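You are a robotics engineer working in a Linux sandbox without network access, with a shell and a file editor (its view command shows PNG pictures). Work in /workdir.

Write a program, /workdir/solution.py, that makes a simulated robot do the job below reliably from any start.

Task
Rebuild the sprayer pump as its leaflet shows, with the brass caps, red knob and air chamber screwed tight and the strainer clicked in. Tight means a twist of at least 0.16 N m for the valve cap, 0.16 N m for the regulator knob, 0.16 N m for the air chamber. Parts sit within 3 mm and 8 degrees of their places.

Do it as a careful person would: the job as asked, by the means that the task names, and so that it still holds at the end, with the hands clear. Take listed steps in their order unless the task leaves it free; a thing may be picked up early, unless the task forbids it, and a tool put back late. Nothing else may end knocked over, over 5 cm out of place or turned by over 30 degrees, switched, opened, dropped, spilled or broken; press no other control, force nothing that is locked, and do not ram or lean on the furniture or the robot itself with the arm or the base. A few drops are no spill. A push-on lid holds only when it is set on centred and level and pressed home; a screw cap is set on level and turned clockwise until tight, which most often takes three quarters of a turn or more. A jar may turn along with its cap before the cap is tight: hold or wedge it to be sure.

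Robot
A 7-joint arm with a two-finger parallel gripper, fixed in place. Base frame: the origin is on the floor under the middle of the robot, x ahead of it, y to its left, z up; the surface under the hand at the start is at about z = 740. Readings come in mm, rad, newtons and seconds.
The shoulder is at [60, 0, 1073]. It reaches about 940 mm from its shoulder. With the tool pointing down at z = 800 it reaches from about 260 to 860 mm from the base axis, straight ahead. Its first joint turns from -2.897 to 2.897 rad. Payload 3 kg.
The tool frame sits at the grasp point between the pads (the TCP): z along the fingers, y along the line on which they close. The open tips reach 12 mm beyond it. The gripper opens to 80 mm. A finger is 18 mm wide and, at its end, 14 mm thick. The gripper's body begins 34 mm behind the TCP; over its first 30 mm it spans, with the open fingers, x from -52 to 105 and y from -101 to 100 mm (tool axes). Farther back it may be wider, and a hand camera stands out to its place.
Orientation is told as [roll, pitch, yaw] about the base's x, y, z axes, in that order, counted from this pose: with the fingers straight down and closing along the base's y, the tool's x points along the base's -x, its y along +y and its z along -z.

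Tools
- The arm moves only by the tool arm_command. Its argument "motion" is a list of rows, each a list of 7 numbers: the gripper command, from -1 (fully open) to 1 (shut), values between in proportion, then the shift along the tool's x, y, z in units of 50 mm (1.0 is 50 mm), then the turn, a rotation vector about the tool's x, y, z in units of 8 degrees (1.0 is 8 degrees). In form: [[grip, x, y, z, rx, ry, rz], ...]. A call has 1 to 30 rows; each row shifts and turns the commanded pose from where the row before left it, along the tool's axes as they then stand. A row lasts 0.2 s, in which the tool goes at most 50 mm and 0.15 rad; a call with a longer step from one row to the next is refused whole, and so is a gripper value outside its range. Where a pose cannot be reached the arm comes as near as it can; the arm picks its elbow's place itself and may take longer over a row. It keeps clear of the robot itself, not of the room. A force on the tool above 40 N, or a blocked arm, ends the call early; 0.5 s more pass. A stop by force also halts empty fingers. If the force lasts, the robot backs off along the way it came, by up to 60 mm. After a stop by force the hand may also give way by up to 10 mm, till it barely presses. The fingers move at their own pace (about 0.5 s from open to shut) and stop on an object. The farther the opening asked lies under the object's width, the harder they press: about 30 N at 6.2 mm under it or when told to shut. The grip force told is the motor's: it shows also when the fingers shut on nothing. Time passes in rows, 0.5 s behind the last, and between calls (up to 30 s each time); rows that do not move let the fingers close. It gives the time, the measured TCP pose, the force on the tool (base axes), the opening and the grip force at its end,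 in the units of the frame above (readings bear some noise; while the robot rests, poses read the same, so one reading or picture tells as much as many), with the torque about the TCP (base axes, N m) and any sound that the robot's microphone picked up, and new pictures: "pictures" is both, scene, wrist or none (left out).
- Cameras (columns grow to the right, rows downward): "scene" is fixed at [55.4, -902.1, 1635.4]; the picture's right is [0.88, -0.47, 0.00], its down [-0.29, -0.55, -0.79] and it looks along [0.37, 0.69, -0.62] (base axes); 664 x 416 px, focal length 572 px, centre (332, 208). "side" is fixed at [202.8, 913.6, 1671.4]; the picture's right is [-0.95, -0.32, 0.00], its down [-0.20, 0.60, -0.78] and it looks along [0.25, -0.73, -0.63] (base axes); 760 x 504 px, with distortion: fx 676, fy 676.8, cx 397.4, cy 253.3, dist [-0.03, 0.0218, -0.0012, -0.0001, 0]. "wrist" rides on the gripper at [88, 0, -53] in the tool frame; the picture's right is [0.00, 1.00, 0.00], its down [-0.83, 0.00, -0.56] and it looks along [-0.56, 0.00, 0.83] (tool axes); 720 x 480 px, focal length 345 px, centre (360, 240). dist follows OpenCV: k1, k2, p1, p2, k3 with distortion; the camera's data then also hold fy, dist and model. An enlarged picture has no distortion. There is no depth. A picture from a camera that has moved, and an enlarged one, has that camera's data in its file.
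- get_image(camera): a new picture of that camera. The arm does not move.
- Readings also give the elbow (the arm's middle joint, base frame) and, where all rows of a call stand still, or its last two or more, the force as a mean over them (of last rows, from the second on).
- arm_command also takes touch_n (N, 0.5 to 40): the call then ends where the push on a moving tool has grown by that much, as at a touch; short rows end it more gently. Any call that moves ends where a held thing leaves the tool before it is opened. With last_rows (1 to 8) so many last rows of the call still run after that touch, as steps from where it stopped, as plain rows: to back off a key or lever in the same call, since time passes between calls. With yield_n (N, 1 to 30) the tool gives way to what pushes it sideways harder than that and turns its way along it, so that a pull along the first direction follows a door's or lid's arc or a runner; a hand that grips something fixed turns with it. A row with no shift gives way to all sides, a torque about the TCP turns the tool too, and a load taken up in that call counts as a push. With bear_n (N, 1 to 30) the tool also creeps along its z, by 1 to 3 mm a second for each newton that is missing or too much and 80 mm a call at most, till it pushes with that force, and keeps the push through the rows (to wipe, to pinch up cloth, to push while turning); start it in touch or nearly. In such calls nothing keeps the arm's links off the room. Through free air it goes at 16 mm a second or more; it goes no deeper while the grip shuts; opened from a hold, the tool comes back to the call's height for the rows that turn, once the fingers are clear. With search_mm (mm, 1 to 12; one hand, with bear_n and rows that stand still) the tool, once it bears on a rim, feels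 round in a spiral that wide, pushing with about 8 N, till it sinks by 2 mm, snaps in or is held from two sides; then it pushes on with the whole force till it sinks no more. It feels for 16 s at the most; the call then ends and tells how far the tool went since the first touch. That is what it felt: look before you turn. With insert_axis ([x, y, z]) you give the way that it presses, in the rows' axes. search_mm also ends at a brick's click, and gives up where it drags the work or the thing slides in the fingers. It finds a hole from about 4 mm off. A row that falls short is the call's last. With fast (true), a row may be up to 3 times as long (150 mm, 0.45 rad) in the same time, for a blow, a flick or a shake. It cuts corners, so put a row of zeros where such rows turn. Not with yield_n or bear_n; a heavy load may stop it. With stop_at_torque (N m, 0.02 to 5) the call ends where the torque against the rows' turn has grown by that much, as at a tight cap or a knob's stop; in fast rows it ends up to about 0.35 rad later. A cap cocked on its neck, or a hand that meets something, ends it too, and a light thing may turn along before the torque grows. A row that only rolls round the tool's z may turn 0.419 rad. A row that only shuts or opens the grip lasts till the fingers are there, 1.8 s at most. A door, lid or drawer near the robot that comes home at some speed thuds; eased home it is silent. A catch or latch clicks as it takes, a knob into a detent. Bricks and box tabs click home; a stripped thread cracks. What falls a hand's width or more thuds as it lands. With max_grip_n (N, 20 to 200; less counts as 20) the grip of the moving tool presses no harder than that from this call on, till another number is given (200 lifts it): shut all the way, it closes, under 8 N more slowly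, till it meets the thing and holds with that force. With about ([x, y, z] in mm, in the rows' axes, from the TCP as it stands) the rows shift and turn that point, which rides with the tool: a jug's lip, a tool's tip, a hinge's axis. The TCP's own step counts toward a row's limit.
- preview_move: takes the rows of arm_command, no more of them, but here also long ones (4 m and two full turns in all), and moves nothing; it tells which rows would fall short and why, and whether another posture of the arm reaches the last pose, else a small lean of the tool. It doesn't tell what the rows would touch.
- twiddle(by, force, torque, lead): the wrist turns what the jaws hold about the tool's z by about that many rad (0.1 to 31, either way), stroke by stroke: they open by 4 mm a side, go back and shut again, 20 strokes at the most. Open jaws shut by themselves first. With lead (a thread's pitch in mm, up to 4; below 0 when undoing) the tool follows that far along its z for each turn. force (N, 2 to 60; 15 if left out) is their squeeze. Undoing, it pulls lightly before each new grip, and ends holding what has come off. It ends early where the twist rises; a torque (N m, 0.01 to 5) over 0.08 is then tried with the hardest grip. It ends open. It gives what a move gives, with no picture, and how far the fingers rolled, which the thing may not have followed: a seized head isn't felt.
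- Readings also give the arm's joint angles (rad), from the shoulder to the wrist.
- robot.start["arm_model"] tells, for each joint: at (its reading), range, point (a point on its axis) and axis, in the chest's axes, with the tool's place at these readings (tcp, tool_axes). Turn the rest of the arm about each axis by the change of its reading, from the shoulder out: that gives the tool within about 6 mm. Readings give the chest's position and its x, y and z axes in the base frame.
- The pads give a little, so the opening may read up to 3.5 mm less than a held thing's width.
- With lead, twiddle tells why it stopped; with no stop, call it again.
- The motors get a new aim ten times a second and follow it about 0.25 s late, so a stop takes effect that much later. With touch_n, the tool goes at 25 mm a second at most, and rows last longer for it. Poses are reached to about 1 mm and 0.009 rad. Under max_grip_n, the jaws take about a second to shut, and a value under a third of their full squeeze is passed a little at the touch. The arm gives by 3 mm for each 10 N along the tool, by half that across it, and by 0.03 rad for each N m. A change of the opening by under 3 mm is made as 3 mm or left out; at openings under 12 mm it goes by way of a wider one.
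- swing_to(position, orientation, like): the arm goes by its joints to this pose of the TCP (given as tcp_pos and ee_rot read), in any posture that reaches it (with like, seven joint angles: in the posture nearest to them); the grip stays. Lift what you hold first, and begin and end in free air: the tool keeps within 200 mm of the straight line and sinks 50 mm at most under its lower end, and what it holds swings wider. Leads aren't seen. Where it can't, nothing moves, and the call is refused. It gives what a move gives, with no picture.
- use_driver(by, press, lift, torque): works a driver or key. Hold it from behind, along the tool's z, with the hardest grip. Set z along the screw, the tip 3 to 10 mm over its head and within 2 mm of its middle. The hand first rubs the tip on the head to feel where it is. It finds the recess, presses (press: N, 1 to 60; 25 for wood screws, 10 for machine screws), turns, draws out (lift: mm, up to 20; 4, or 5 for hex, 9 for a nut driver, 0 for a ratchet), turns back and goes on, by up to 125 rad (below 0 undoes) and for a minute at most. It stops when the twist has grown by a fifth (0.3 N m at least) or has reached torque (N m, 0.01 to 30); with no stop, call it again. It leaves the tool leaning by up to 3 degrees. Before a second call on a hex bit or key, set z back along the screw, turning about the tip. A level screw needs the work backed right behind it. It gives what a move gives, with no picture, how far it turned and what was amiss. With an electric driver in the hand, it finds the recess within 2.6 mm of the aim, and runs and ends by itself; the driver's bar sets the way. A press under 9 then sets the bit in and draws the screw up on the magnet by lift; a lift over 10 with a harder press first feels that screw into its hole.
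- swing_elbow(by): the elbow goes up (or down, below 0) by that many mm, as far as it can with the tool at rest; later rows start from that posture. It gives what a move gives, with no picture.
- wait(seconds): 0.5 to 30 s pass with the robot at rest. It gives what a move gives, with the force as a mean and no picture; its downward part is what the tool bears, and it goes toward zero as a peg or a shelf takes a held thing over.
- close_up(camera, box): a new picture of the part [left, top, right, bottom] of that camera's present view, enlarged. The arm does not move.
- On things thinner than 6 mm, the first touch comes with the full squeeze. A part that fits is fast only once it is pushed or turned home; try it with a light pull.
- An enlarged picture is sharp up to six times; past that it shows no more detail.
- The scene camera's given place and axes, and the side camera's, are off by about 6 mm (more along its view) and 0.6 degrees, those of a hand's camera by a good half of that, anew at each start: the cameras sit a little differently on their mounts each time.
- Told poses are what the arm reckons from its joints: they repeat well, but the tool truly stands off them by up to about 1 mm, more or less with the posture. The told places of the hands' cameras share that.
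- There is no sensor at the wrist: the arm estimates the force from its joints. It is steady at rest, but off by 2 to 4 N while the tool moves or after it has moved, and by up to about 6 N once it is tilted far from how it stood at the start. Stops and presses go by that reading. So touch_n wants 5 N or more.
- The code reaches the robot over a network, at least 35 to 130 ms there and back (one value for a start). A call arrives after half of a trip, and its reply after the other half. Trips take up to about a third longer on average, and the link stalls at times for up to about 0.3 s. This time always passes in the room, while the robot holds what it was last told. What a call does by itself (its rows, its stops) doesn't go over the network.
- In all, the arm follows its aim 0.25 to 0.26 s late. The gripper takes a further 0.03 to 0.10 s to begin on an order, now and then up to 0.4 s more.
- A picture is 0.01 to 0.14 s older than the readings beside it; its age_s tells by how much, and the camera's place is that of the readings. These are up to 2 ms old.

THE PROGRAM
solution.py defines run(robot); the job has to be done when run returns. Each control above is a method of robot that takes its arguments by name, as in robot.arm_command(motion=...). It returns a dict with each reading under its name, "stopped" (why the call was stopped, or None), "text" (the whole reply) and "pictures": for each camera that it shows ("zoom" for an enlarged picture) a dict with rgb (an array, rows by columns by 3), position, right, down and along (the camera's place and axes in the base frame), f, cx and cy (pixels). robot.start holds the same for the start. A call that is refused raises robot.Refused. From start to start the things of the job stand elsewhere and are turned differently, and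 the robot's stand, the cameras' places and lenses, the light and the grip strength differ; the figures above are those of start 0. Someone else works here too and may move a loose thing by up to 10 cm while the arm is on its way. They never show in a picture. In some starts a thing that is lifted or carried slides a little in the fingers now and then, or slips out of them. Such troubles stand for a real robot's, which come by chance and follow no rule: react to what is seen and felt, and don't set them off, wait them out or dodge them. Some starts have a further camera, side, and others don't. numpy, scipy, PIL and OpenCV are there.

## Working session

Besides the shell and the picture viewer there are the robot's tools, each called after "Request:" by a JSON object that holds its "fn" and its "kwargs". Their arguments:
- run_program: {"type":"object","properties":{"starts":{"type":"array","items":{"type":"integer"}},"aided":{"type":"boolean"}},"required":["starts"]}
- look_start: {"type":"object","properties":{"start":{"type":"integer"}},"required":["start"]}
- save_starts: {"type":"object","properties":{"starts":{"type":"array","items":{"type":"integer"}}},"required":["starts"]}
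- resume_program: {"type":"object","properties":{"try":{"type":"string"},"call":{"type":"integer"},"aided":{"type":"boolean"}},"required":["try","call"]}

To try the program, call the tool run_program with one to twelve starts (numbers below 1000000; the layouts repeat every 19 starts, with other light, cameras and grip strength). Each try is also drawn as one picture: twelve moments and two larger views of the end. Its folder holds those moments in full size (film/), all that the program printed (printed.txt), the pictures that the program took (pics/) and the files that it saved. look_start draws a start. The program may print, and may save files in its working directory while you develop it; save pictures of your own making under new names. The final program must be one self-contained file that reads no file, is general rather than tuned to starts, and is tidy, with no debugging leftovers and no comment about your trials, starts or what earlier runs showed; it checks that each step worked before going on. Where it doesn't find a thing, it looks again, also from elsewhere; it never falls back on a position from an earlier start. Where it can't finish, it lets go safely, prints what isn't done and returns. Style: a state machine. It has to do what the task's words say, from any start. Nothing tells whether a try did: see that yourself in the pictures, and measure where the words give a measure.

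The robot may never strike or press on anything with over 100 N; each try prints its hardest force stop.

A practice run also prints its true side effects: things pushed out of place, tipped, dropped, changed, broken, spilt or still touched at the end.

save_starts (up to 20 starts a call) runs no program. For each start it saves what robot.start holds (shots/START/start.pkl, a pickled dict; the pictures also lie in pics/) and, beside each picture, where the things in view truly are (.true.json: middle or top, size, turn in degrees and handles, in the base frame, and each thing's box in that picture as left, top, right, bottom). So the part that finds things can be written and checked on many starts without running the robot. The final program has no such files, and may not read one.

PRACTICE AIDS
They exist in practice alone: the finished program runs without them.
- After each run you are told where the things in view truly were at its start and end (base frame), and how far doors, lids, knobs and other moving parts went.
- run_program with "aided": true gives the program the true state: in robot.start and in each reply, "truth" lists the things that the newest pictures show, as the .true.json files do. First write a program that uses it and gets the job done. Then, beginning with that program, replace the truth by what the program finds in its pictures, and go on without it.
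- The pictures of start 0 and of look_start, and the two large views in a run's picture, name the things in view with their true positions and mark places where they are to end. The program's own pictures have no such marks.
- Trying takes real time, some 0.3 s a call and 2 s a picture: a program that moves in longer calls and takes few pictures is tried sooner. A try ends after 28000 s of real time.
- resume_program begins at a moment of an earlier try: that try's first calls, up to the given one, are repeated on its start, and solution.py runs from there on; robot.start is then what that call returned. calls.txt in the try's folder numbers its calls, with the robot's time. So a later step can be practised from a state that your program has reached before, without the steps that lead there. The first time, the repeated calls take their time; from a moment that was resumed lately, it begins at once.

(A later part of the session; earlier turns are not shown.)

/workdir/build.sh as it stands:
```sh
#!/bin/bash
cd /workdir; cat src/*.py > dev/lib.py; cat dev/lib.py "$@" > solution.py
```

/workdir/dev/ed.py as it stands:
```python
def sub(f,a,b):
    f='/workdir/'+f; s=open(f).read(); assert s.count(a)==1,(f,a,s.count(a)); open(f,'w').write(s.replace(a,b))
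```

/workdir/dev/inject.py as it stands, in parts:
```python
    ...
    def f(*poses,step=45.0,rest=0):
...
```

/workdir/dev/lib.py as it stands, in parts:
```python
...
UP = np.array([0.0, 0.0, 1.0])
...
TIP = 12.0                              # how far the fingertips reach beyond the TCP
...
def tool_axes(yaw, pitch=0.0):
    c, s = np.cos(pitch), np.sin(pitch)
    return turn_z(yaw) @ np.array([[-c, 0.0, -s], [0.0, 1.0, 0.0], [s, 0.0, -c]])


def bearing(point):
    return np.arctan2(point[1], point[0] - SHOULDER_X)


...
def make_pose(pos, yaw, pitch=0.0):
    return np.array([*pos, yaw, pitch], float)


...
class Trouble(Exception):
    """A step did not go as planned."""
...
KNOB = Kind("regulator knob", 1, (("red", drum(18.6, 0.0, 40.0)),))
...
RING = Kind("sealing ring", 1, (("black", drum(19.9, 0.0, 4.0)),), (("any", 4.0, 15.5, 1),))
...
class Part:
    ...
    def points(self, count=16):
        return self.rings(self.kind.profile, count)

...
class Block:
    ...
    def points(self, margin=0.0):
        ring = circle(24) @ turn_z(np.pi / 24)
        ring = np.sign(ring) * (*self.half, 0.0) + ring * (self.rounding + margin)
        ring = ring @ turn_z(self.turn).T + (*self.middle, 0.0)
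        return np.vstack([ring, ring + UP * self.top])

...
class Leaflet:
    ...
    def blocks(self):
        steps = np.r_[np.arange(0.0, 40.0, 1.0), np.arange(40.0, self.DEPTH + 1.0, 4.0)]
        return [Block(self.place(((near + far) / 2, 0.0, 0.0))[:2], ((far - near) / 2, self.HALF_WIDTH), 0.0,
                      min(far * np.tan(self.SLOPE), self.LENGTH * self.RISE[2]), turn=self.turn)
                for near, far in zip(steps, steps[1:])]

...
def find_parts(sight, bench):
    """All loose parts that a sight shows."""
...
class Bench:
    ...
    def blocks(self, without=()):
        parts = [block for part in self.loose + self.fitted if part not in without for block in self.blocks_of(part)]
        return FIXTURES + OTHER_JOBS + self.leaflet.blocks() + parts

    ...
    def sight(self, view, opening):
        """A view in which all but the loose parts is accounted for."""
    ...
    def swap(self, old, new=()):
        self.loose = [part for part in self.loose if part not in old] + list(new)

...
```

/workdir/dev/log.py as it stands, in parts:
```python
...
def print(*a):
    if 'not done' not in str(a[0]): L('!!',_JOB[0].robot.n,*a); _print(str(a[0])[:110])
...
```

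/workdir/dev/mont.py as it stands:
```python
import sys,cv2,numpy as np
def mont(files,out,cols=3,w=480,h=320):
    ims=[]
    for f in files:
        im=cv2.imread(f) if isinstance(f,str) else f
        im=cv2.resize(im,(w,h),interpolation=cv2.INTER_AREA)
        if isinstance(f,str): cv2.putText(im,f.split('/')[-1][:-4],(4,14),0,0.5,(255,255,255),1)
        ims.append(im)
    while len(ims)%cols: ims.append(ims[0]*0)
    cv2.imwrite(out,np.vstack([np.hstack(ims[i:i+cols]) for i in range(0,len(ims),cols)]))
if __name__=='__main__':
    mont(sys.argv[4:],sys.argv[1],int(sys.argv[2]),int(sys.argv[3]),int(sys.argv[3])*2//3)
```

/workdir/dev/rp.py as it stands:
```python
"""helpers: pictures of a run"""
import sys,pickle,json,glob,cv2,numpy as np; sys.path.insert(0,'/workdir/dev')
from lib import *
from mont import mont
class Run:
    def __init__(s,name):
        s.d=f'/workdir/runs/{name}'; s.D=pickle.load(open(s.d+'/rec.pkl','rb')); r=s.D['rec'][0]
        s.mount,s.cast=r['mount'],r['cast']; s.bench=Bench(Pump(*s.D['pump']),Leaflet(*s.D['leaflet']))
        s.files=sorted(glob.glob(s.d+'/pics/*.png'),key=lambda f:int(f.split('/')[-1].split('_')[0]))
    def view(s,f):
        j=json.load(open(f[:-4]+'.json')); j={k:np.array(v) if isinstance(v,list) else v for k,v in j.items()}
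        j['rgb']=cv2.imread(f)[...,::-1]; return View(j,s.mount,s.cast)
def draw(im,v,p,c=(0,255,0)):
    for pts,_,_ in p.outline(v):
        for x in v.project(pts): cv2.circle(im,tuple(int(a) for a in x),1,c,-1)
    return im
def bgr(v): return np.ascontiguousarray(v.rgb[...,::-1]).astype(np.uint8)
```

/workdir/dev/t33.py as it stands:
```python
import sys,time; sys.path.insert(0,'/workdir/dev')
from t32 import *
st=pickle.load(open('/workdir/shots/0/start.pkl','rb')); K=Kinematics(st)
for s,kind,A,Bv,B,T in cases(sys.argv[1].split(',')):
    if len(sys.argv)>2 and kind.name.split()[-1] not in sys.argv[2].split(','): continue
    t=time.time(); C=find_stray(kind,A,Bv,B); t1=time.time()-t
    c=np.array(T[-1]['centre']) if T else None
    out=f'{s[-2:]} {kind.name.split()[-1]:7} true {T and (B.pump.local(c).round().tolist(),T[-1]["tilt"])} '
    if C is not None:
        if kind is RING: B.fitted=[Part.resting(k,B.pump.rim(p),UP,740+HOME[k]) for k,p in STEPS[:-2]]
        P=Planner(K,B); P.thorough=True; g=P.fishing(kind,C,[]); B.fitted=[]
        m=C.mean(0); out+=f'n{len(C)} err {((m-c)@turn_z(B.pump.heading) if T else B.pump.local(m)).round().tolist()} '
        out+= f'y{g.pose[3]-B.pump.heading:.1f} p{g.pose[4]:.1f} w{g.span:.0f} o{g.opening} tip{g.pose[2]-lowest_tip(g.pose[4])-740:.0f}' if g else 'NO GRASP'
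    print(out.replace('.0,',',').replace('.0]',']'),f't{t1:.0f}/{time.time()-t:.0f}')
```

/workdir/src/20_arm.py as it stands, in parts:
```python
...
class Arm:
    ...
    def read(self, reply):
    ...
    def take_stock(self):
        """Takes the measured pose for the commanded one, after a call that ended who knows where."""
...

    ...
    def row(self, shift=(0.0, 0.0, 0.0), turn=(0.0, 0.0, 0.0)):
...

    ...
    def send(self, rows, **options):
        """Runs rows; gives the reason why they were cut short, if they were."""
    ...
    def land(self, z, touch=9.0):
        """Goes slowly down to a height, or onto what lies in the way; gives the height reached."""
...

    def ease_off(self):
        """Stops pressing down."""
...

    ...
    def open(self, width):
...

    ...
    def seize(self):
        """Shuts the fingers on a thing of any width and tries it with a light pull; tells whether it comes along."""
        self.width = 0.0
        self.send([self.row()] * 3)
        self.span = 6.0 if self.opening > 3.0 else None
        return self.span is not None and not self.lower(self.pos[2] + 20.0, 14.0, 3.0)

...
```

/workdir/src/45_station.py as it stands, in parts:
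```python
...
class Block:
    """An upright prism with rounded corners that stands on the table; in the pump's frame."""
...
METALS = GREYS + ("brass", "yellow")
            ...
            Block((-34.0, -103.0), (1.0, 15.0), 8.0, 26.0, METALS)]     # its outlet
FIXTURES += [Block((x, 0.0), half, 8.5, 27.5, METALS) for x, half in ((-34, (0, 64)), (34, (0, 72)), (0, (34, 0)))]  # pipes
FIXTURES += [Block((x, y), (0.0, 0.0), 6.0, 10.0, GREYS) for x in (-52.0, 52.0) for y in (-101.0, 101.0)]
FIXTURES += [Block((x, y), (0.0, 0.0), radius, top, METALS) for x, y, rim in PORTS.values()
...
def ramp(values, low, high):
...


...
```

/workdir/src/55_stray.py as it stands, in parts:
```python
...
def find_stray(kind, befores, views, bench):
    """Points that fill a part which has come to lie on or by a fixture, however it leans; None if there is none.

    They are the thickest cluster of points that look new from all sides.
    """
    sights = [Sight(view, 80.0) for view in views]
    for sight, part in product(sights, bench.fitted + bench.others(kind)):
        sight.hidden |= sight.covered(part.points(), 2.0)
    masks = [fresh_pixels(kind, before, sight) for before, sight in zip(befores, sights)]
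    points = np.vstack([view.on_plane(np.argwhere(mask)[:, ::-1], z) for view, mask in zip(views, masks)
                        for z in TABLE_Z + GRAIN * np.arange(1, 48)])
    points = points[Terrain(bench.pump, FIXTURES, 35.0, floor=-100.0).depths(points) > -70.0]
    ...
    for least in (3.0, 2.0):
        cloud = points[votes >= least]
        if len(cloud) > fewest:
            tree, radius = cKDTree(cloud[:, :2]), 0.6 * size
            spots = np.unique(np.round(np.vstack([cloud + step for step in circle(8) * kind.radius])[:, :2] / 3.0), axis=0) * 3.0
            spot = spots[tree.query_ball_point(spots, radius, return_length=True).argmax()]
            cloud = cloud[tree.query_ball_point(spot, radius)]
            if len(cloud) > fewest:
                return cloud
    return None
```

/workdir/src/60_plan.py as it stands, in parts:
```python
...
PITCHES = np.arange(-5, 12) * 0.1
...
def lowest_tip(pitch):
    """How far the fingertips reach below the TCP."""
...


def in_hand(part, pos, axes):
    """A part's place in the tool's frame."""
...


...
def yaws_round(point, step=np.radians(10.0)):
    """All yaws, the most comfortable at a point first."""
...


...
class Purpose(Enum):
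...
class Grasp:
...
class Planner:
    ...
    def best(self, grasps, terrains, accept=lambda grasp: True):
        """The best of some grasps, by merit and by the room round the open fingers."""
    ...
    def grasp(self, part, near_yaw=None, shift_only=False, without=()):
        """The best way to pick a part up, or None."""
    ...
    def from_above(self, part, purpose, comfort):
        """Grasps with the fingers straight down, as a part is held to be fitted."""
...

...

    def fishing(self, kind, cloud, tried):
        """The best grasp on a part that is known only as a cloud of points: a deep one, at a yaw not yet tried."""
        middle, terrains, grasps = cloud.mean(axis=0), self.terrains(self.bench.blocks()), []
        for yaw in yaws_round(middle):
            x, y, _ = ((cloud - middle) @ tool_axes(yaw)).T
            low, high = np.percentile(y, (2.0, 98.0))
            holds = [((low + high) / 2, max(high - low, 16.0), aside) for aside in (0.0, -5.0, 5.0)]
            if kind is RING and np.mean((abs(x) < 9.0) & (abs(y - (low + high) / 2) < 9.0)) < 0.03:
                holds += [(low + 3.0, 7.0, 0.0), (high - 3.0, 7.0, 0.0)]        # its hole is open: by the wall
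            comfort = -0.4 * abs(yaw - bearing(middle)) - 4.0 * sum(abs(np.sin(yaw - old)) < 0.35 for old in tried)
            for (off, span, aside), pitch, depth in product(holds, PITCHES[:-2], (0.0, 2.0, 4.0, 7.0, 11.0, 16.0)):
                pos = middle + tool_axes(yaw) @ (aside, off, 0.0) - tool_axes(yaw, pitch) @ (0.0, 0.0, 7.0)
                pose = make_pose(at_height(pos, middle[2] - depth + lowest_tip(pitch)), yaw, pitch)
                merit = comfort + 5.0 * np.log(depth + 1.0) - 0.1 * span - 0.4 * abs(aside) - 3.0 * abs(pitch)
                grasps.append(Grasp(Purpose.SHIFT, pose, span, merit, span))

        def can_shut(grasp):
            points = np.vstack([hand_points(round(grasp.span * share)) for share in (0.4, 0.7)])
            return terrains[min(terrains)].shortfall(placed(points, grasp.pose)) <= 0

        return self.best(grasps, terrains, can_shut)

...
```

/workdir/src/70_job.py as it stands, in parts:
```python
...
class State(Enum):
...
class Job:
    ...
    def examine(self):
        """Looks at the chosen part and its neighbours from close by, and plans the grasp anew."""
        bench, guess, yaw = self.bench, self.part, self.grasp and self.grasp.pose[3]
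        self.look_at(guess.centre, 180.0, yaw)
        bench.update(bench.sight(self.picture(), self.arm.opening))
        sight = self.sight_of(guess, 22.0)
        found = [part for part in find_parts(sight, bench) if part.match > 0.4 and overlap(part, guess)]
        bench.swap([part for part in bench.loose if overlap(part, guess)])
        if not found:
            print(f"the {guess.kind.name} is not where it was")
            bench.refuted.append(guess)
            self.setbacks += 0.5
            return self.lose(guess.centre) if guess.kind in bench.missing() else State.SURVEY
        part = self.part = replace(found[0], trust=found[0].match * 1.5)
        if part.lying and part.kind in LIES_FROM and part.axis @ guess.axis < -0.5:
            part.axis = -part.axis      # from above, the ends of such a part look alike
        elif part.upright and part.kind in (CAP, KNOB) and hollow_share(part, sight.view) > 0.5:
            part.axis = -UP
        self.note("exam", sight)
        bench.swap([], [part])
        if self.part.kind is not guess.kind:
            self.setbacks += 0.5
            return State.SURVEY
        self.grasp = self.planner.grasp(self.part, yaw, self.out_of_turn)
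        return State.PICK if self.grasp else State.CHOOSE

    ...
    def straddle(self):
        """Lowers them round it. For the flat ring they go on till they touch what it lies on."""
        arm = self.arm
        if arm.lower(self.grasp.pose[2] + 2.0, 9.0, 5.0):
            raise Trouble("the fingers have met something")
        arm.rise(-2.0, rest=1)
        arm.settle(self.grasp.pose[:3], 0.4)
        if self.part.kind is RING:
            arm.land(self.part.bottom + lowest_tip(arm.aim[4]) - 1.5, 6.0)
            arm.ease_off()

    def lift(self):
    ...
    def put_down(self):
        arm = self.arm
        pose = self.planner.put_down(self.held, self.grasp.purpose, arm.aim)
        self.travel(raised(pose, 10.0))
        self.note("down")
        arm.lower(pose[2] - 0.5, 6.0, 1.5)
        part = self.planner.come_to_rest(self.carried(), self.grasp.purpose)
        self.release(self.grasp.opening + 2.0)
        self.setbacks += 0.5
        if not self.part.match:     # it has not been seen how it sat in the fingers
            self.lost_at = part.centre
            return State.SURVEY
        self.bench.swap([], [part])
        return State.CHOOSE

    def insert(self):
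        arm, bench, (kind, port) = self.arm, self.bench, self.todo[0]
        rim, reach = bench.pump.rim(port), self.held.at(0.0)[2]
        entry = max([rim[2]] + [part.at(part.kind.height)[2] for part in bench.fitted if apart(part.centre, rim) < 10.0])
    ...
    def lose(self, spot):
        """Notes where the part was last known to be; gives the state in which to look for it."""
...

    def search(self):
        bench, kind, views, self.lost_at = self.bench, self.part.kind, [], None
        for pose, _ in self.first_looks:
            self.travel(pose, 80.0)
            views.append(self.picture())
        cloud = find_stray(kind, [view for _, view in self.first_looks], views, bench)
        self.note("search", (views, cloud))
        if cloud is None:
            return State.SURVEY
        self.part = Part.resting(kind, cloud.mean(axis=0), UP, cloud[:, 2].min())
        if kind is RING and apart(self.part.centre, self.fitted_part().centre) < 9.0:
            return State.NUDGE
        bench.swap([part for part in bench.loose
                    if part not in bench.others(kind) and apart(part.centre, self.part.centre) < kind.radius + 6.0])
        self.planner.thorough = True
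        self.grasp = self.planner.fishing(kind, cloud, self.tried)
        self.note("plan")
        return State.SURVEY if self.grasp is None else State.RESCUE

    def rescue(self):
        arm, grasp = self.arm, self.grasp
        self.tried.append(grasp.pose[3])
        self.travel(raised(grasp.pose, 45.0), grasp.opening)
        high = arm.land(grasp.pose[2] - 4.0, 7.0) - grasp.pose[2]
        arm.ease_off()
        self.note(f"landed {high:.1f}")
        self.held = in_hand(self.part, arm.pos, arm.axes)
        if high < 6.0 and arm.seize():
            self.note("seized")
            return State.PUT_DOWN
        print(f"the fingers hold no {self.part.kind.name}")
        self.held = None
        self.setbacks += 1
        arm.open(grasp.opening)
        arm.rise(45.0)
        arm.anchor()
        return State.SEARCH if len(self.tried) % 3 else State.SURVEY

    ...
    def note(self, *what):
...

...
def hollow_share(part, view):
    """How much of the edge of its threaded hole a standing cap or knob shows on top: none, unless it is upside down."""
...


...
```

View /workdir/dev/o.png

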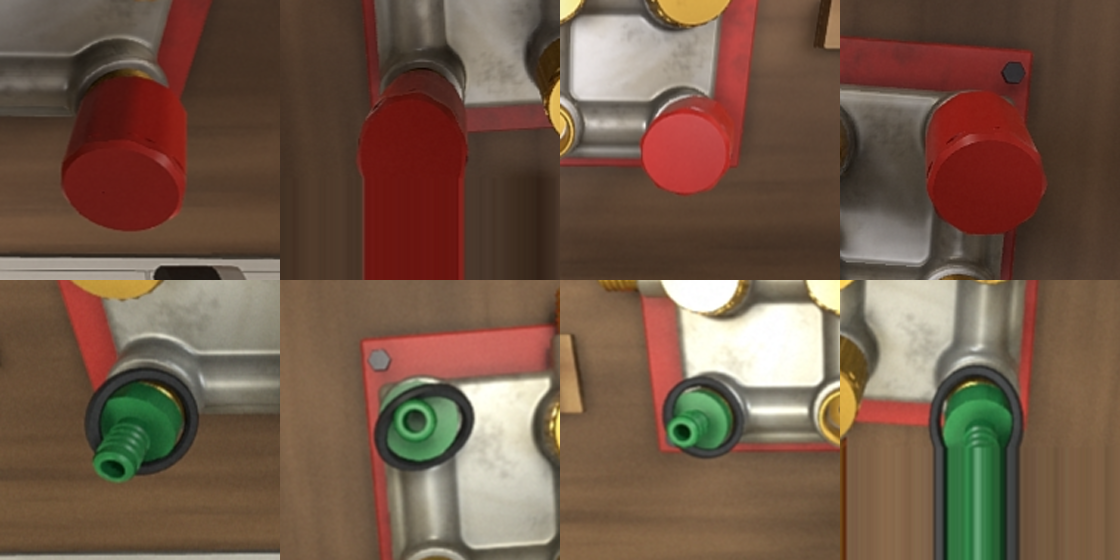

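```bash
cd /workdir && grep -nE 'knob|ring ' runs/036_start80/log.txt | grep -v spring | cut -c1-140 | head -26; cat > /tmp/e.py <<'EOF'
import sys; sys.path.insert(0,'/workdir/dev')
from ed import sub
J='src/70_job.py'; P='src/60_plan.py'
s=open(P).read(); a=s.index('    def fishing('); b=s.index('        def can_shut(')
s=s[:a]+'''    def at_port(self, part):
        """The best grasp on a part that stands on its port, with the fingers wide enough for one that leans."""
        grasps = self.from_above(part, Purpose.SHIFT, lambda yaw: -0.4 * abs(yaw - bearing(part.centre)))
        grasps += [replace(grasp, merit=grasp.merit + 8.0, opening=grasp.opening + 14.0) for grasp in grasps]
        return self.best(grasps, self.terrains(self.bench.blocks()))

    def fishing(self, kind, cloud, tried):
        """The best grasp on a part that is known only as a cloud of points: a deep one, at a yaw not yet tried."""
        middle, terrains, grasps = cloud.mean(axis=0), self.terrains(self.bench.blocks()), []
        for yaw in yaws_round(middle):
            x, y, _ = ((cloud - middle) @ tool_axes(yaw)).T
            low, high = np.percentile(y, (2.0, 98.0))
            comfort = -0.4 * abs(yaw - bearing(middle)) - 4.0 * sum(abs(np.sin(yaw - old)) < 0.35 for old in tried)
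            holds = [((low + high) / 2, max(high - low, 16.0), aside, -0.4 * abs(aside))
                     for aside in (0.0, -4.0, 4.0, -7.0, 7.0)]
            if kind is RING and np.mean((abs(x) < 9.0) & (abs(y - (low + high) / 2) < 9.0)) < 0.03:
                holds += [(low + 3.0, 7.0, 0.0, -12.0), (high - 3.0, 7.0, 0.0, -12.0)]      # by the wall, as a last resort
            for (off, span, aside, hold), pitch, depth in product(holds, PITCHES[:-2], (-1.5, 1.0, 4.0, 8.0, 13.0)):
                pos = middle + tool_axes(yaw, pitch) @ (aside, off, depth - TIP)
                merit = comfort + hold + 5.0 * np.log(depth + 2.5) - 0.1 * span - 3.0 * abs(pitch)
                grasps.append(Grasp(Purpose.SHIFT, make_pose(pos, yaw, pitch), span, merit, span))

'''+s[b:]
open(P,'w').write(s)
sub('src/55_stray.py','''    They are the thickest cluster of points that look new from all sides.''','''    They are the thickest cluster of points that look new from all sides. Seen from above, it stands a little too high.''')
sub('src/55_stray.py','''                return cloud
''','''                return cloud - UP * 3.0
''')
sub(J,'''        self.note("search", (views, cloud))
        if cloud is None:
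            return State.SURVEY
''','''        self.note("search", (views, cloud))
        if cloud is None and self.part in bench.loose and self.part.match > 0.6:
            cloud = self.part.points(48)
        if cloud is None:
            return State.SURVEY
''')
sub(J,'''        high = arm.land(grasp.pose[2] - 4.0, 7.0) - grasp.pose[2]
        arm.ease_off()
        self.note(f"landed {high:.1f}")
        self.held = in_hand(self.part, arm.pos, arm.axes)
        if high < 6.0 and arm.seize():
''','''        arm.land(grasp.pose[2] - 5.0, 7.0)
        arm.ease_off()
        self.held = in_hand(self.part, arm.pos, arm.axes)
        self.note(f"landed {arm.pos[2] - grasp.pose[2]:.1f} depth {TIP - self.held.centre[2]:.1f}")
        if self.held.centre[2] < TIP + 1.7 and arm.seize():        # shutting on its very edge would wedge the fingers
''')
sub(J,'''            arm.land(self.part.bottom + lowest_tip(arm.aim[4]) - 1.5, 6.0)
            arm.ease_off()
''','''            floor = self.part.bottom + lowest_tip(arm.aim[4])
            if arm.land(floor - 1.5, 6.0) > floor + 2.2:
                raise Trouble("the fingers stand on the ring or on something beside it")
            arm.ease_off()
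''')
sub(J,'''        self.bench.swap([], [part])
        self.grasp = self.planner.grasp(part)
        if self.grasp is None:
            return State.LEAVE
        self.grasp.purpose = Purpose.SHIFT
''','''        self.grasp = self.planner.at_port(part)
        if self.grasp is None:
            return self.lose(part.centre)
''')
sub('src/20_arm.py','''        """Shuts the fingers on a thing of any width and tries it with a light pull; tells whether it comes along."""
        self.width = 0.0
        self.send([self.row()] * 3)
''','''        """Shuts the fingers slowly on a thing of any width; tells whether it comes along under a light pull."""
        self.width = 0.0
        jolted = self.send([self.row()] * 4, max_grip_n=20.0)
        self.width = self.opening if jolted else 0.0
        self.send([self.row()], max_grip_n=200.0)
        self.take_stock()
''')
sub('src/20_arm.py','''        self.span = 6.0 if self.opening > 3.0 else None''','''        self.span = 6.0 if self.opening > 3.0 and not jolted else None''')
EOF
python /tmp/e.py && ./build.sh dev/log.py dev/inject.py && timeout 560 python dev/t33.py 033_start8,033_start10 ring,seat,ball,cage 2>&1 | cut -c1-120; grep -h "ring in high\|ring pre" runs/032_start6[1-4]/log.txt | cut -c1-60 | head -3; python - <<'EOF'
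import re,glob
# heights at which the ring pinch landed in earlier runs
out=[]
for d in sorted(glob.glob('/workdir/runs/03[0-6]_start*')):
    try: L=open(d+'/log.txt').read(); T={int(l.split()[0]):l for l in open(d+'/trace.txt')}
    except: continue
    for m in re.finditer(r'#(\d+) ring pre FIT at\[[-\d.]+,[-\d.]+,([\d.]+)\]',L):
        n=int(m.group(1)); ks=[k for k in range(n+1,n+14) if k in T and 'touch_n' in T[k]]
        if len(ks)>1:
            z=eval(re.findall(r'\[[-\d.,]+\]',T[ks[1]+1])[0])[2]; out.append(round(z-12-(float(m.group(2))-2),1))
print(sorted(out))
EOF
```

```text
142:1467s #898 knob pre FIT at[513.0,-81.0,760.0] m0.92 y0.1 p0.0 fit[-0.5,-0.1] 0.93 sh1.00 co1.00 truthNone
143:INJECT #905 regulator knob [13.0,72.0,117.0]
145:1488s #913 knob touch -4.6 z828.9 o0.0 F[0.0,-2.0,-2.0]
146:!! 915 the regulator knob is not at its port
147:1524s #930 knob search (18256,[1,39,42]) truth[]
148:1524s #930 knob plan at[1.0,40.0,50.0] y-0.1 p-0.1 w38 o46
149:1540s #935 knob landed -3.9 z786.1 o45.8 F[1.0,-2.0,0.0]
150:1544s #937 knob seized z804.8 o36.5 F[-0.0,-3.0,-2.0]
151:1548s #941 knob down o36.5 fit[-0.5,-0.5] 0.48 sh0.50 co0.69 truthNone
152:1562s #952 knob exam axis[-1.0,0.1,0.0] m0.90 truthNone
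153:1567s #955 knob pre STAND at[580.0,-152.0,758.0] m0.90 y0.2 p-0.4 fit[0.3,0.2] 1.00 sh0.79 co1.00 truthNone
154:1586s #968 knob down o36.7 fit[-0.3,-0.0] 0.87 sh0.88 co1.00 truthNone
155:!! 975 the regulator knob is not where it was
156:1613s #986 knob search None truth[]
157:!! 1024 choose: no regulator knob is in sight
158:1690s #1032 knob touch -4.6 z828.9 o0.0 F[1.0,-1.0,0.0]
159:!! 1034 the regulator knob is not at its port
160:1708s #1045 knob search None truth[]
161:1730s #1059 knob exam axis[-0.0,-0.0,-1.0] m0.91 truthNone
162:1748s #1062 knob pre LAY at[576.0,-171.0,760.0] m0.91 y-0.0 p-0.5 fit[1.5,0.1] 0.98 sh0.50 co0.96 truthNone
163:1765s #1074 knob down o37.0 fit[-0.7,-0.2] 0.82 sh0.96 co1.00 truthNone
164:1773s #1081 knob exam axis[0.4,0.9,0.0] m0.92 truthNone
165:1777s #1084 knob pre STAND at[582.0,-172.0,758.0] m0.92 y-1.7 p-0.1 fit[-0.6,-1.2] 0.97 sh1.00 co1.00 truthNone
166:1792s #1096 knob down o37.0 fit[-0.6,-0.6] 0.98 sh0.96 co1.00 truthNone
167:1806s #1106 knob pre FIT at[574.0,-175.0,760.0] m0.90 y0.1 p0.0 fit[-0.8,0.3] 0.91 sh1.00 co1.00 truthNone
168:1818s #1117 knob over o37.8 fit[0.2,-0.0] 1.00 sh0.31 co1.00 truthNone
t8 ring    true ([10, -112, 7], 18) n1832 err [-2, -4, 1] y-1.6 p0.0 w36 o40 tip5 t1/2
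t8 seat    true ([-12, -34, 24], 0) n1653 err [0, -0, 1] NO GRASP t1/2
t8 ball    true ([71, 133, 7], 21) n655 err [0, 1, -0] y0.4 p0.1 w16 o28 tip3 t1/2
t8 cage    true ([-12, 40, 31], 0) n2669 err [-2, 0, -0] y-1.4 p0.0 w20 o25 tip31 t1/3
t8 ball    true ([7, 26, 28], 63) n1103 err [-5, 0, -1] y-0.2 p0.0 w18 o23 tip30 t1/2
t8 cage    true ([-12, 32, 31], 0) n2933 err [11, -50, -2] y-0.1 p0.0 w32 o40 tip31 t2/4
t8 seat    true ([-10, 61, 31], 90) n740 err [-1, 1, 0] y-0.1 p0.0 w20 o32 tip28 t1/2
10 ring    true ([9, 63, 37], 53) n1104 err [1, -2, -3] y0.2 p-0.3 w36 o44 tip29 t1/2
10 seat    true ([11, 34, 25], 180) n1573 err [1, -1, 1] NO GRASP t1/2
10 ball    true ([-4, -41, 29], 13) n1065 err [1, 1, -3] y0.1 p0.0 w16 o24 tip25 t1/2
10 cage    true ([10, -43, 32], 180) n2713 err [-3, 2, -3] y0.1 p0.0 w23 o31 tip25 t1/2
10 ball    true [] n803 err [-10, -16, 25] NO GRASP t1/2
10 cage    true [] n2348 err [4, 62, 31] y0.2 p0.0 w21 o33 tip27 t1/3
10 seat    true [] n2151 err [-34, -148, 7] y-1.2 p0.1 w21 o33 tip2 t1/3
1066s #587 spring pre FIT at[769.0,107.0,750.0] m0.87 y0.1 p
1088s #603 spring in high -0.9 z812.4 o19.6 F[-1.0,-1.0,3.0]
1372s #734 ring pre FIT at[732.0,-331.0,756.0] m0.90 y0.1 p0
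[-0.4, -0.3, -0.3, -0.3, -0.2, -0.1, 0.0, 0.1, 0.1, 0.2, 0.2, 0.2, 0.3, 0.3, 0.3, 0.3, 0.3, 0.3, 0.3, 0.4, 0.4, 0.4, 0.4, 0.4, 0.5, 0.5, 0.5, 0.5, 0.5, 0.6, 0.6, 0.7, 0.7, 0.9, 1.0, 1.1, 6.0, 6.1, 6.2]
```

```bash
cd /workdir && cat > /tmp/e.py <<'EOF'
import sys; sys.path.insert(0,'/workdir/dev')
from ed import sub
sub('src/45_station.py','''FIXTURES += [Block((x, 0.0), half, 8.5, 27.5, METALS) for x, half in ((-34, (0, 64)), (34, (0, 72)), (0, (34, 0)))]  # pipes
''','''FIXTURES += [Block((x, 0.0), half, radius, top, METALS * (top > 25.0))  # its round pipes
             for x, half in ((-34.0, (0.0, 64.0)), (34.0, (0.0, 72.0)), (0.0, (34.0, 0.0)))
             for radius, top in ((8.5, 24.0), (6.5, 27.5))]
''')
EOF
python /tmp/e.py && ./build.sh dev/log.py dev/inject.py && timeout 560 python dev/t33.py 033_start8,033_start10,033_start9 seat 2>&1 | cut -c1-120; ls runs/036_start80/pics | awk -F_ '$1>=969 && $1<=976' | grep png | head; python - <<'EOF'
import sys; sys.path.insert(0,'/workdir/dev')
from rp import *
r=Run('036_start80'); 
fs=r.files; print(len(fs), [f.split('/')[-1] for f in fs[-3:]])
EOF
```

```text
t8 seat    true ([-12, -34, 24], 0) n1653 err [0, -0, 1] NO GRASP t1/2
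t8 seat    true ([-10, 61, 31], 90) n740 err [-1, 1, 0] y-0.1 p0.0 w20 o32 tip28 t1/2
10 seat    true ([11, 34, 25], 180) n1573 err [1, -1, 1] y0.0 p0.0 w18 o23 tip27 t1/2
10 seat    true [] n2151 err [-34, -148, 7] y-1.2 p0.1 w21 o33 tip2 t1/3
t9 seat    true ([-2, -41, 25], 180) n1736 err [-0, 1, -0] y0.0 p0.0 w20 o28 tip24 t1/2
t9 seat    true ([-9, 47, 25], 0) n1354 err [2, 1, 2] y-0.0 p0.0 w20 o32 tip26 t1/2
272 ['1482_wrist.png', '1485_wrist.png', '1488_wrist.png']
```

```bash
cd /workdir && sed -n '973,976p' runs/036_start80/calls.txt | cut -c1-140; python - <<'EOF'
import sys; sys.path.insert(0,'/workdir/dev')
from rp import *
r=Run('036_start80'); 
e=[e for e in r.D['rec'] if e['n']==968][0]; print(e['centre'].round(),e['axis'].round(2))
# find the picture files that follow that record
k=[i for i,f in enumerate(r.files) if 'zoom' in f and cv2.imread(f).shape==e['pic']['rgb'].shape and (cv2.imread(f)[...,::-1]==e['pic']['rgb']).all()][0]
ims=[cv2.resize(cv2.imread(f),(400,300)) for f in r.files[k:k+3]]; print([f[-14:] for f in r.files[k:k+3]])
v=r.view(r.files[k+2]); B=r.bench; S=B.sight(v,60.0); print([(p.kind.name,p.centre.round(),p.axis.round(1),round(p.match,2)) for p in find_parts(S,B)])
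v=r.view(r.files[k+1]); S=B.sight(v,60.0); print([(p.kind.name,p.centre.round(),p.axis.round(1),round(p.match,2)) for p in find_parts(S,B) if p.kind is KNOB])
cv2.imwrite('/workdir/dev/o.png',np.hstack(ims))
EOF
```

```text
973 1596.8 s arm_command
974 1596.9 s get_image
975 1597.1 s close_up
976 1598.0 s arm_command
[ 579. -165.  772.] [0.08 0.09 0.99]
['/1031_zoom.png', '1037_wrist.png', '/1038_zoom.png']
[]
[]
```

View /workdir/dev/o.png

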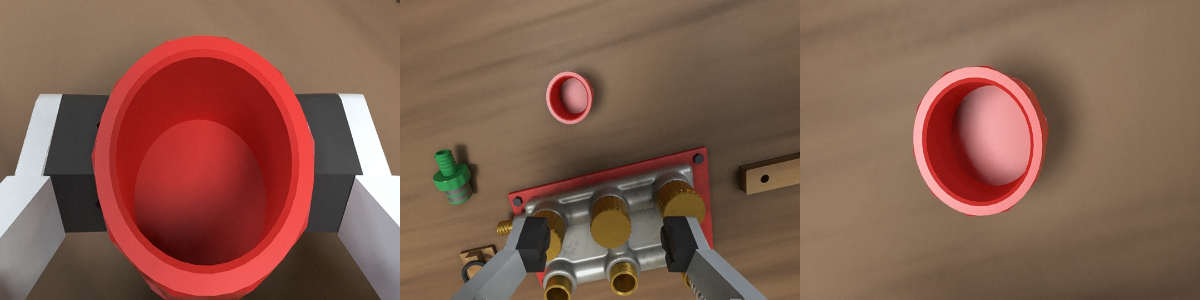

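```bash
cd /workdir && sed -n '85,315p' src/45_station.py; cat src/30_view.py
```

```text
            steps = np.stack(np.meshgrid(*(np.arange(-n, n + 1) * step for n in counts)), axis=-1).reshape(-1, 3)
            best = max((cls(np.add(best.foot, (x, y, 0.0)), best.turn + turn / 250.0) for x, y, turn in steps), key=contrast)
        return best


def finger_shells(opening):
    """The corners of the fingers' convex pieces, in the tool's frame."""
    pad = corners((-9.0, 0.0, -6.0), (9.0, 14.0, TIP))
    link = np.vstack([corners((-9.0, 1.0, -5.0), (9.0, 15.0, -6.0)), corners((-11.0, 0.0, -24.0), (11.0, 28.0, -42.0))])
    return [(shell + (0.0, opening / 2, 0.0)) * (1.0, side, 1.0) for shell in (pad, link) for side in (1.0, -1.0)]


# ------------------------------------------------------------------------------- finding parts

def ramp(values, low, high):
    return np.clip(2.0 * (values - low) / (high - low) - 1.0, -1.0, 1.0)


def local_mean(image, weights, size):
    """The weighted mean of an image over about size pixels round each pixel."""
    shape = image.shape[::-1]
    small = [cv2.resize(layer.astype(np.float32), (shape[0] // 8, shape[1] // 8), interpolation=cv2.INTER_AREA)
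             for layer in (image * weights, weights)]
    total, share = (cv2.GaussianBlur(layer, (0, 0), size / 8.0) + 0.01 * layer.mean() for layer in small)
    return cv2.resize(total / share, shape)


def likeness(view):
    """For each colour how much each pixel looks like it, from -1 to 1, judged against the wood near it."""
    red, blue, light = view.tints()
    warmth, yellowness = red - blue, -blue - 1.15 * red
    size = 25.0 * view.scale(view.on_plane(np.array([view.width, view.height]) / 2, TABLE_Z))
    wood = (abs(yellowness) < 0.08) & (abs(warmth - 0.47) < 0.13)
    if wood.mean() > 0.03:
        wood_warmth, light = local_mean(warmth, wood, size), light - local_mean(light, wood, size)
    else:
        wood_warmth, light = 0.5, light - np.median(light)
    every = np.minimum.reduce
    like = {"steel": every([ramp(warmth, wood_warmth - 0.02, wood_warmth - 0.17), ramp(warmth, -0.2, -0.05),
                            ramp(yellowness, 0.3, 0.15)]),
            "blue": every([ramp(blue, -0.1, 0.16), ramp(red, 0.3, 0.0)]),
            "green": every([ramp(red, -0.02, -0.35), ramp(blue, 0.05, -0.15)]),
            "red": every([ramp(red, 0.36, 0.7), ramp(blue, -0.9, -0.5)]),
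            "brass": every([ramp(yellowness, 0.12, 0.36), ramp(yellowness, 1.3, 1.0), ramp(red, -0.2, -0.08)]),
            "yellow": every([ramp(yellowness, 0.4, 0.9), ramp(red, -0.2, -0.08)])}
    like["white"] = every([like["steel"], ramp(light, 0.1, 0.5)])
    like["dark"] = every([like["steel"], ramp(light, 0.5, 0.1)])
    like["black"] = every([like["steel"], ramp(light, 0.0, -0.3)])
    like["hollow"] = np.minimum(ramp(light, 0.8, 0.4), 0.8)
    like["mesh"] = np.maximum(like["steel"], like["green"])
    like["gleam"] = np.maximum.reduce([like["brass"], every([ramp(light, 0.4, 0.7), ramp(red, 0.3, 0.15)]),
                                       ramp(view.rgb[..., 1], 215.0, 245.0)])
    return like


class Sight:
    """A view, what its pixels look like, and where other things leave that undecided (likeness 0)."""

    def __init__(self, view, opening):
        self.view, self.like = view, likeness(view)
        self.hidden = np.zeros((view.height, view.width), bool)
        self.vague = {colour: self.hidden.copy() for colour in COLOURS}
        axes = view.told @ CAMERA_AXES.T
        tcp = view.picture["position"] - axes @ CAMERA_AT
        for shell in finger_shells(opening):
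            self.hidden |= self.covered(tcp + shell @ axes.T, 0.7 if shell[:, 2].max() > 0 else 3.0)

    def covered(self, points, margin=0.0):
        """The pixels that a convex thing covers, with a margin in mm."""
        depths = (points - self.view.eye) @ self.view.axes[:, 2] - 5.0
        front, back = points[depths > 0], points[depths <= 0]
        if not len(front):
            return np.zeros_like(self.hidden)
        shares = depths[depths > 0][:, None] / (depths[depths > 0][:, None] - depths[depths <= 0])
        cuts = front[:, None] + shares[..., None] * (back - front[:, None])
        mask = paint(np.zeros(self.hidden.shape, np.uint8), self.view.project(np.vstack([front, *cuts])))
        size = 2 * int(round(min(margin * self.view.scale(points.mean(axis=0)), 20.0))) + 1
        return cv2.dilate(mask, np.ones((size, size), np.uint8)) > 0

    def ignore(self, points, colours=COLOURS, margin=1.5):
        mask = self.covered(points, margin)
        for colour in colours:
            self.vague[colour] |= mask

    def evidence(self, colour):
        return np.where(self.hidden | (self.vague[colour] & (self.like[colour] > -0.5)), 0.0, self.like[colour])

    def decides(self, pixels, colour):
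        columns, rows = np.round(np.clip(pixels, 0, (self.view.width - 1, self.view.height - 1))).astype(int).T
        return self.view.shows(pixels) & ~self.hidden[rows, columns] & ~self.vague[colour][rows, columns]

    def face_of(self, part):
        """Pixels spread over a part's picture, for each of its pieces with its colour."""
        return [(colour, self.view.project(part.coloured([(h, r * share) for h, r in profile[1:-1] for share in (0.75, 0.9)], 12)))
                for colour, profile in part.kind.pieces]

    def shown_share(self, part):
        return float(np.mean(np.concatenate([self.decides(pixels, colour) for colour, pixels in self.face_of(part)])))

    def colour_share(self, part):
        """The share of a part's picture that has the part's colour."""
        return float(np.mean(np.concatenate([sample(self.like["gleam" if colour == "brass" else colour], pixels) > -0.3
                                             for colour, pixels in self.face_of(part)])))


def resting_axes(kind, upset):
    """The ways in which a kind can rest, each with a weight for how likely that is; upset if one has had a fall."""
    if kind in (BALL, RING):
        return [(UP, 1.0)]
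    turns = np.arange(12 if kind in (SEAT, SPRING, CAGE, CAP, KNOB) else 24) * np.pi / 12
    weight = 1.0 if kind in (STRAINER, CHAMBER) else 0.7
    lying = [(level(turn) * np.cos(kind.lean) + UP * np.sin(kind.lean), weight) for turn in turns]
    return [(UP, 1.0)] + lying + [(-UP, 0.8)] * (upset and kind is CAGE)


def explain_blob(sight, evidence, box, bench):
    """The parts that best account for the colours in a box of a view, best first."""
    view, (left, top, width, height) = sight.view, box
    middle = np.array([left + width / 2, top + height / 2])
    shrink = min(1.0, 1.2 / view.scale(view.on_plane(middle, TABLE_Z)))
    density = (shrink * view.scale(view.on_plane(middle, TABLE_Z))) ** 2
    size = (np.array([width, height]) * shrink + 70 * np.sqrt(density)).astype(int)
    offset = size / 2 - middle * shrink
    warp = np.column_stack([np.eye(2) * shrink, offset])
    inside = np.zeros(size[::-1], bool)
    low, high = (np.array([left, top]) * shrink + offset).astype(int), (size / 2 + np.array([width, height]) * shrink / 2).astype(int)
    inside[low[1] - 2:high[1] + 3, low[0] - 2:high[0] + 3] = True
    maps = {colour: cv2.warpAffine(image, warp, tuple(map(int, size))) for colour, image in evidence.items()}
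    maps = {colour: np.where(inside, image, np.minimum(image, 0.0)) for colour, image in maps.items()}

    guesses = []
    for kind in bench.unfitted():
        main = max(kind.pieces, key=lambda piece: max(r for _, r in piece[1]))[0]
        shown = maps[main] if main != "brass" else maps["gleam"]
        if np.sum(shown > 0) / density < 0.5 * (kind.core * kind.radius) ** 2:
            continue
        for axis, weight in resting_axes(kind, kind in bench.upset):
            part = Part.resting(kind, view.on_plane(middle, TABLE_Z + kind.radius), axis, TABLE_Z)
            layers = [(colour, view.project(points) * shrink) for colour, points in part.layers(view.eye)]
            every = np.vstack([pixels for _, pixels in layers])
            corner = every.min(axis=0)
            labels = np.zeros((every.max(axis=0) - corner + 2).astype(int)[::-1], np.uint8)
            if np.any(np.array(labels.shape[::-1]) >= size):
                continue
            for colour, pixels in layers:
                paint(labels, pixels - corner, 99 if colour == "any" else COLOURS.index(colour) + 1)
            masks = {COLOURS[label - 1]: (labels == label).astype(np.float32) for label in np.unique(labels) if 0 < label < 99}
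            weight *= 1.2 if "dark" in masks else 1.0
            guesses.append((part, weight, masks, labels > 0, view.project(part.centre) * shrink - corner))

    found = []
    while guesses and len(found) < 6:
        leaders, alive = {}, []
        for guess in guesses:
            part, weight, masks, cover, anchor = guess
            scores = sum(cv2.matchTemplate(maps[colour], mask, cv2.TM_CCORR) for colour, mask in masks.items())
            _, score, _, place = cv2.minMaxLoc(scores)
            match = score / sum(mask.sum() for mask in masks.values())
            if match > 0.3:
                alive.append(guess)
                entry = (weight * match ** 1.5 * cover.sum(), match, place, guess)
                group = part.kind, round(part.axis[2])
                leaders[group] = max(leaders.get(group, entry), entry, key=lambda e: e[0])
        guesses, finalists = alive, []
        for score, match, place, (part, _, _, cover, anchor) in sorted(leaders.values(), key=lambda e: -e[0])[:3]:
            pixel, rise = (place + anchor - offset) / shrink, part.centre[2] - TABLE_Z
            part = replace(part, centre=view.on_plane(pixel, bench.floor_at(view, pixel, rise) + rise))
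            part, agree = fit_resting(part, [sight])
            finalists.append((score * (0.3 + agree), replace(part, match=float(np.sqrt(match * agree))), place, cover))
        if not finalists:
            break
        _, part, (x, y), cover = max(finalists, key=lambda entry: entry[0])
        found.append(part)
        taken = np.zeros(inside.shape, np.uint8)
        taken[y:y + cover.shape[0], x:x + cover.shape[1]] = cover
        rim = cv2.dilate(taken, np.ones((3, 3), np.uint8)) > 0
        maps = {colour: np.where(rim, np.where(taken, -0.4, 0.0), image).astype(np.float32) for colour, image in maps.items()}
    return found


def find_parts(sight, bench):
    """All loose parts that a sight shows."""
    evidence = {colour: sight.evidence(colour).astype(np.float32) for colour in COLOURS}
    coloured = (np.max([evidence[colour] for colour in COLOURS if colour != "hollow"], axis=0) > 0.2).astype(np.uint8)
    count, _, stats, middles = cv2.connectedComponentsWithStats(cv2.morphologyEx(coloured, cv2.MORPH_CLOSE, np.ones((3, 3))))
    found, view = [], sight.view
    for box, middle in zip(stats[1:count], middles[1:count]):
        scale = view.scale(view.on_plane(middle, TABLE_Z))
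        if scale > 0.5 and box[4] / scale ** 2 > 60.0 and max(box[2:4]) / scale < 250.0:
            found += explain_blob(sight, evidence, box[:4], bench)
    return found


def fit_outline(part, sights, shifts, turns=(), reaches=(3.0, 1.5, 1.0), spread=4.0):
    """Moves a part along shifts and about turns till its outline lies on the edges in the sights.

    Gives the moved part and the share of the outline to be seen that agrees with it.
    """
    total = np.zeros(len(shifts) + len(turns))
    agree = 0.0
    for reach in reaches:
        slopes, misses, looked = [], [], 0
        for sight in sights:
            view = sight.view
            scale = view.scale(part.centre)
            for points, normals, colour in part.outline(view):
                pixels = view.project(points)
                image = sight.like["gleam" if colour == "brass" else colour]
                seen, strength = probe(-image, pixels, normals, max(reach * scale, 1.5), max(0.25 * scale, 0.7))
                clear = sight.decides(pixels + normals * 0.5 * scale, colour)
                good = clear & (strength > 0.08)
                looked += clear.sum()
                moves = [*shifts, *(np.cross(turn, points - part.centre) / 20.0 for turn in turns)]
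                slopes.append(np.column_stack([np.sum((view.project(points + 0.1 * move) - pixels) * normals, axis=1)
                                               for move in moves])[good] / (0.1 * scale))
                misses.append(np.sum((seen - pixels) * normals, axis=1)[good] / scale)
        slopes, misses = np.vstack(slopes), np.concatenate(misses)
        slopes = np.column_stack([slopes, np.ones(len(slopes))])    # blur makes an outline swell or shrink
        prior = np.diag([1.0 / spread ** 2] * len(total) + [max(0.5, 0.5 * scale ** 2)])
        step = np.zeros(len(total) + 1)
        for _ in range(8):
            weights = 1.0 / (1.0 + ((misses - slopes @ step) / (0.3 * reach)) ** 2)
            step = np.linalg.solve((slopes.T * weights) @ slopes + prior,
                                   (slopes.T * weights) @ misses - prior @ np.r_[total, 0.0])
        total += step[:-1]
        agree = np.sum(abs(misses - slopes @ step) < max(0.5, 1.5 / scale)) / max(looked, 20)
        turn = Rotation.from_rotvec(step[len(shifts):-1] @ np.reshape(turns, (-1, 3)) / 20.0)
        part = replace(part, centre=part.centre + step[:len(shifts)] @ shifts, axis=turn.apply(part.axis))
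    return part, float(agree)



# ------------------------------------------------------------------------------------ pictures

WOOD_TINT = np.array([0.24, -0.29])     # log(red / green), log(blue / green) of the table's top


class View:
    """A picture with its camera. mount is the camera's shift and turn from its told pose."""

    def __init__(self, picture, mount=np.zeros(6), cast=np.zeros(2)):
        self.picture, self.cast = picture, cast
        self.rgb = np.asarray(picture["rgb"], np.float32)
        self.height, self.width = self.rgb.shape[:2]
        self.f, self.centre = picture["f"], np.array([picture["cx"], picture["cy"]]) - 0.5
        u, _, vt = np.linalg.svd(np.column_stack([picture[key] for key in ("right", "down", "along")]))
        self.told = u @ vt
        self.remount(mount)

    def remount(self, mount):
        self.eye = self.picture["position"] + self.told @ mount[:3]
        self.axes = self.told @ Rotation.from_rotvec(mount[3:]).as_matrix()

    def project(self, points):
        seen = (points - self.eye) @ self.axes
        return self.centre + self.f * seen[..., :2] / np.maximum(seen[..., 2:], 1.0)

    def rays(self, pixels):
        flat = (np.asarray(pixels, float) - self.centre) / self.f
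        return np.concatenate([flat, np.ones_like(flat[..., :1])], axis=-1) @ self.axes.T

    def on_plane(self, pixels, z):
        rays = self.rays(pixels)
        return self.eye + rays * (z - self.eye[2]) / np.minimum(rays[..., 2:], -1e-3)

    def grid(self):
        return np.stack(np.meshgrid(np.arange(self.width), np.arange(self.height)), axis=-1)

    def scale(self, point):
        """Pixels to the millimetre at a point."""
        return self.f / max((point - self.eye) @ self.axes[:, 2], 1.0)

    def shows(self, pixels, margin=2.0):
        return np.all((pixels > margin) & (pixels < np.array([self.width, self.height]) - 1 - margin), axis=-1)

    def tints(self, blur=0.8):
        """Redness, blueness (both without the camera's cast) and brightness of each pixel."""
        logs = np.log(cv2.GaussianBlur(self.rgb, (0, 0), blur) + 8.0)
        return logs[..., 0] - logs[..., 1] - self.cast[0], logs[..., 2] - logs[..., 1] - self.cast[1], logs[..., 1]

    def colour_cast(self):
        red, blue, _ = self.tints()
        wood = (abs(red - WOOD_TINT[0]) < 0.13) & (abs(blue - WOOD_TINT[1]) < 0.18)
        return self.cast + [np.median(red[wood]), np.median(blue[wood])] - WOOD_TINT


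def sample(image, pixels):
    return map_coordinates(image, [pixels[..., 1], pixels[..., 0]], order=1, mode="nearest")


def outward(ring):
    """The outward normals of a closed, convex line of pixels."""
    tangents = np.roll(ring, -1, axis=0) - np.roll(ring, 1, axis=0)
    normals = unit(np.column_stack([tangents[:, 1], -tangents[:, 0]]) + 1e-9)
    return normals * np.sign(np.sum((ring - ring.mean(axis=0)) * normals))


def probe(image, pixels, normals, reach, blur, ridge=False):
    """Finds the steepest rise, or the brightest ridge, within reach along each normal.

    Gives the pixels found and their strength, which is 0 where there is no peak within reach.
    """
    step, pad = 0.25, int(12 * blur)
    offsets = np.arange(-int(reach / step) - pad, int(reach / step) + pad + 1) * step
    profiles = sample(image, pixels[:, None] + normals[:, None] * offsets[:, None])
    response = gaussian_filter1d(profiles, blur / step, axis=1, order=1) * blur / step
    if ridge:
        response = -np.gradient(response, axis=1) * blur / step
    response = response[:, pad:-pad]
    best = response.argmax(axis=1)
    strength = response.max(axis=1) * ((best > 0) & (best < response.shape[1] - 1))
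    return pixels + normals * offsets[pad:-pad][best][:, None], strength
```

```bash
cd /workdir && cat > /tmp/e.py <<'EOF'
import sys; sys.path.insert(0,'/workdir/dev')
from ed import sub
sub('src/45_station.py','''    like["white"] = every(''','''    like["red"] = np.maximum(like["red"], every([ramp(red + blue, 0.08, 0.24), ramp(red, 0.08, 0.2),
                                                 ramp(light, 0.0, 0.3)]))   # a glare turns it pink
    like["white"] = every(''')
sub('src/70_job.py','''            bench.refuted.append(guess)
''','''            bench.refuted += [guess] if guess.match else []
''')
EOF
python /tmp/e.py && ./build.sh dev/log.py dev/inject.py && python - <<'EOF'
import sys; sys.path.insert(0,'/workdir/dev')
from rp import *
r=Run('036_start80'); B=r.bench
for f in ('1038_zoom','1037_wrist'):
    v=r.view(r.d+f'/pics/{f}.png'); S=B.sight(v,60.0); print([(p.kind.name,p.centre.round(),p.axis.round(1),round(p.match,2),hollow_share(p,v)) for p in find_parts(S,B) if p.kind is KNOB])
EOF
timeout 500 python dev/t12.py 2>&1 | cut -d' ' -f1,4- | cut -c1-130 | grep -v "miss \[\] .*extra \[\] low 0.[678]"
```

```text
[('regulator knob', array([ 576., -171.,  760.]), array([0., 0., 1.]), 0.9, 1.0)]
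[('regulator knob', array([ 576., -171.,  760.]), array([0., 0., 1.]), 0.86, 1.0)]
1   0.7] 0.003 miss [] err [3.5 4. ] extra [('valve ball', [87.0, -244.0], np.float64(0.15))] low 0.72 []
4   0.7] -0.003 miss [] err [1.7 2. ] extra [('valve ball', [24.0, -122.0], np.float64(0.31))] low 0.72 []
6  -0.7] 0.005 miss [] err [2.9 3. ] extra [] low 0.21 []
15  -0.7] 0.0 miss [] err [1.3 1.7] extra [] low 0.3 []
```

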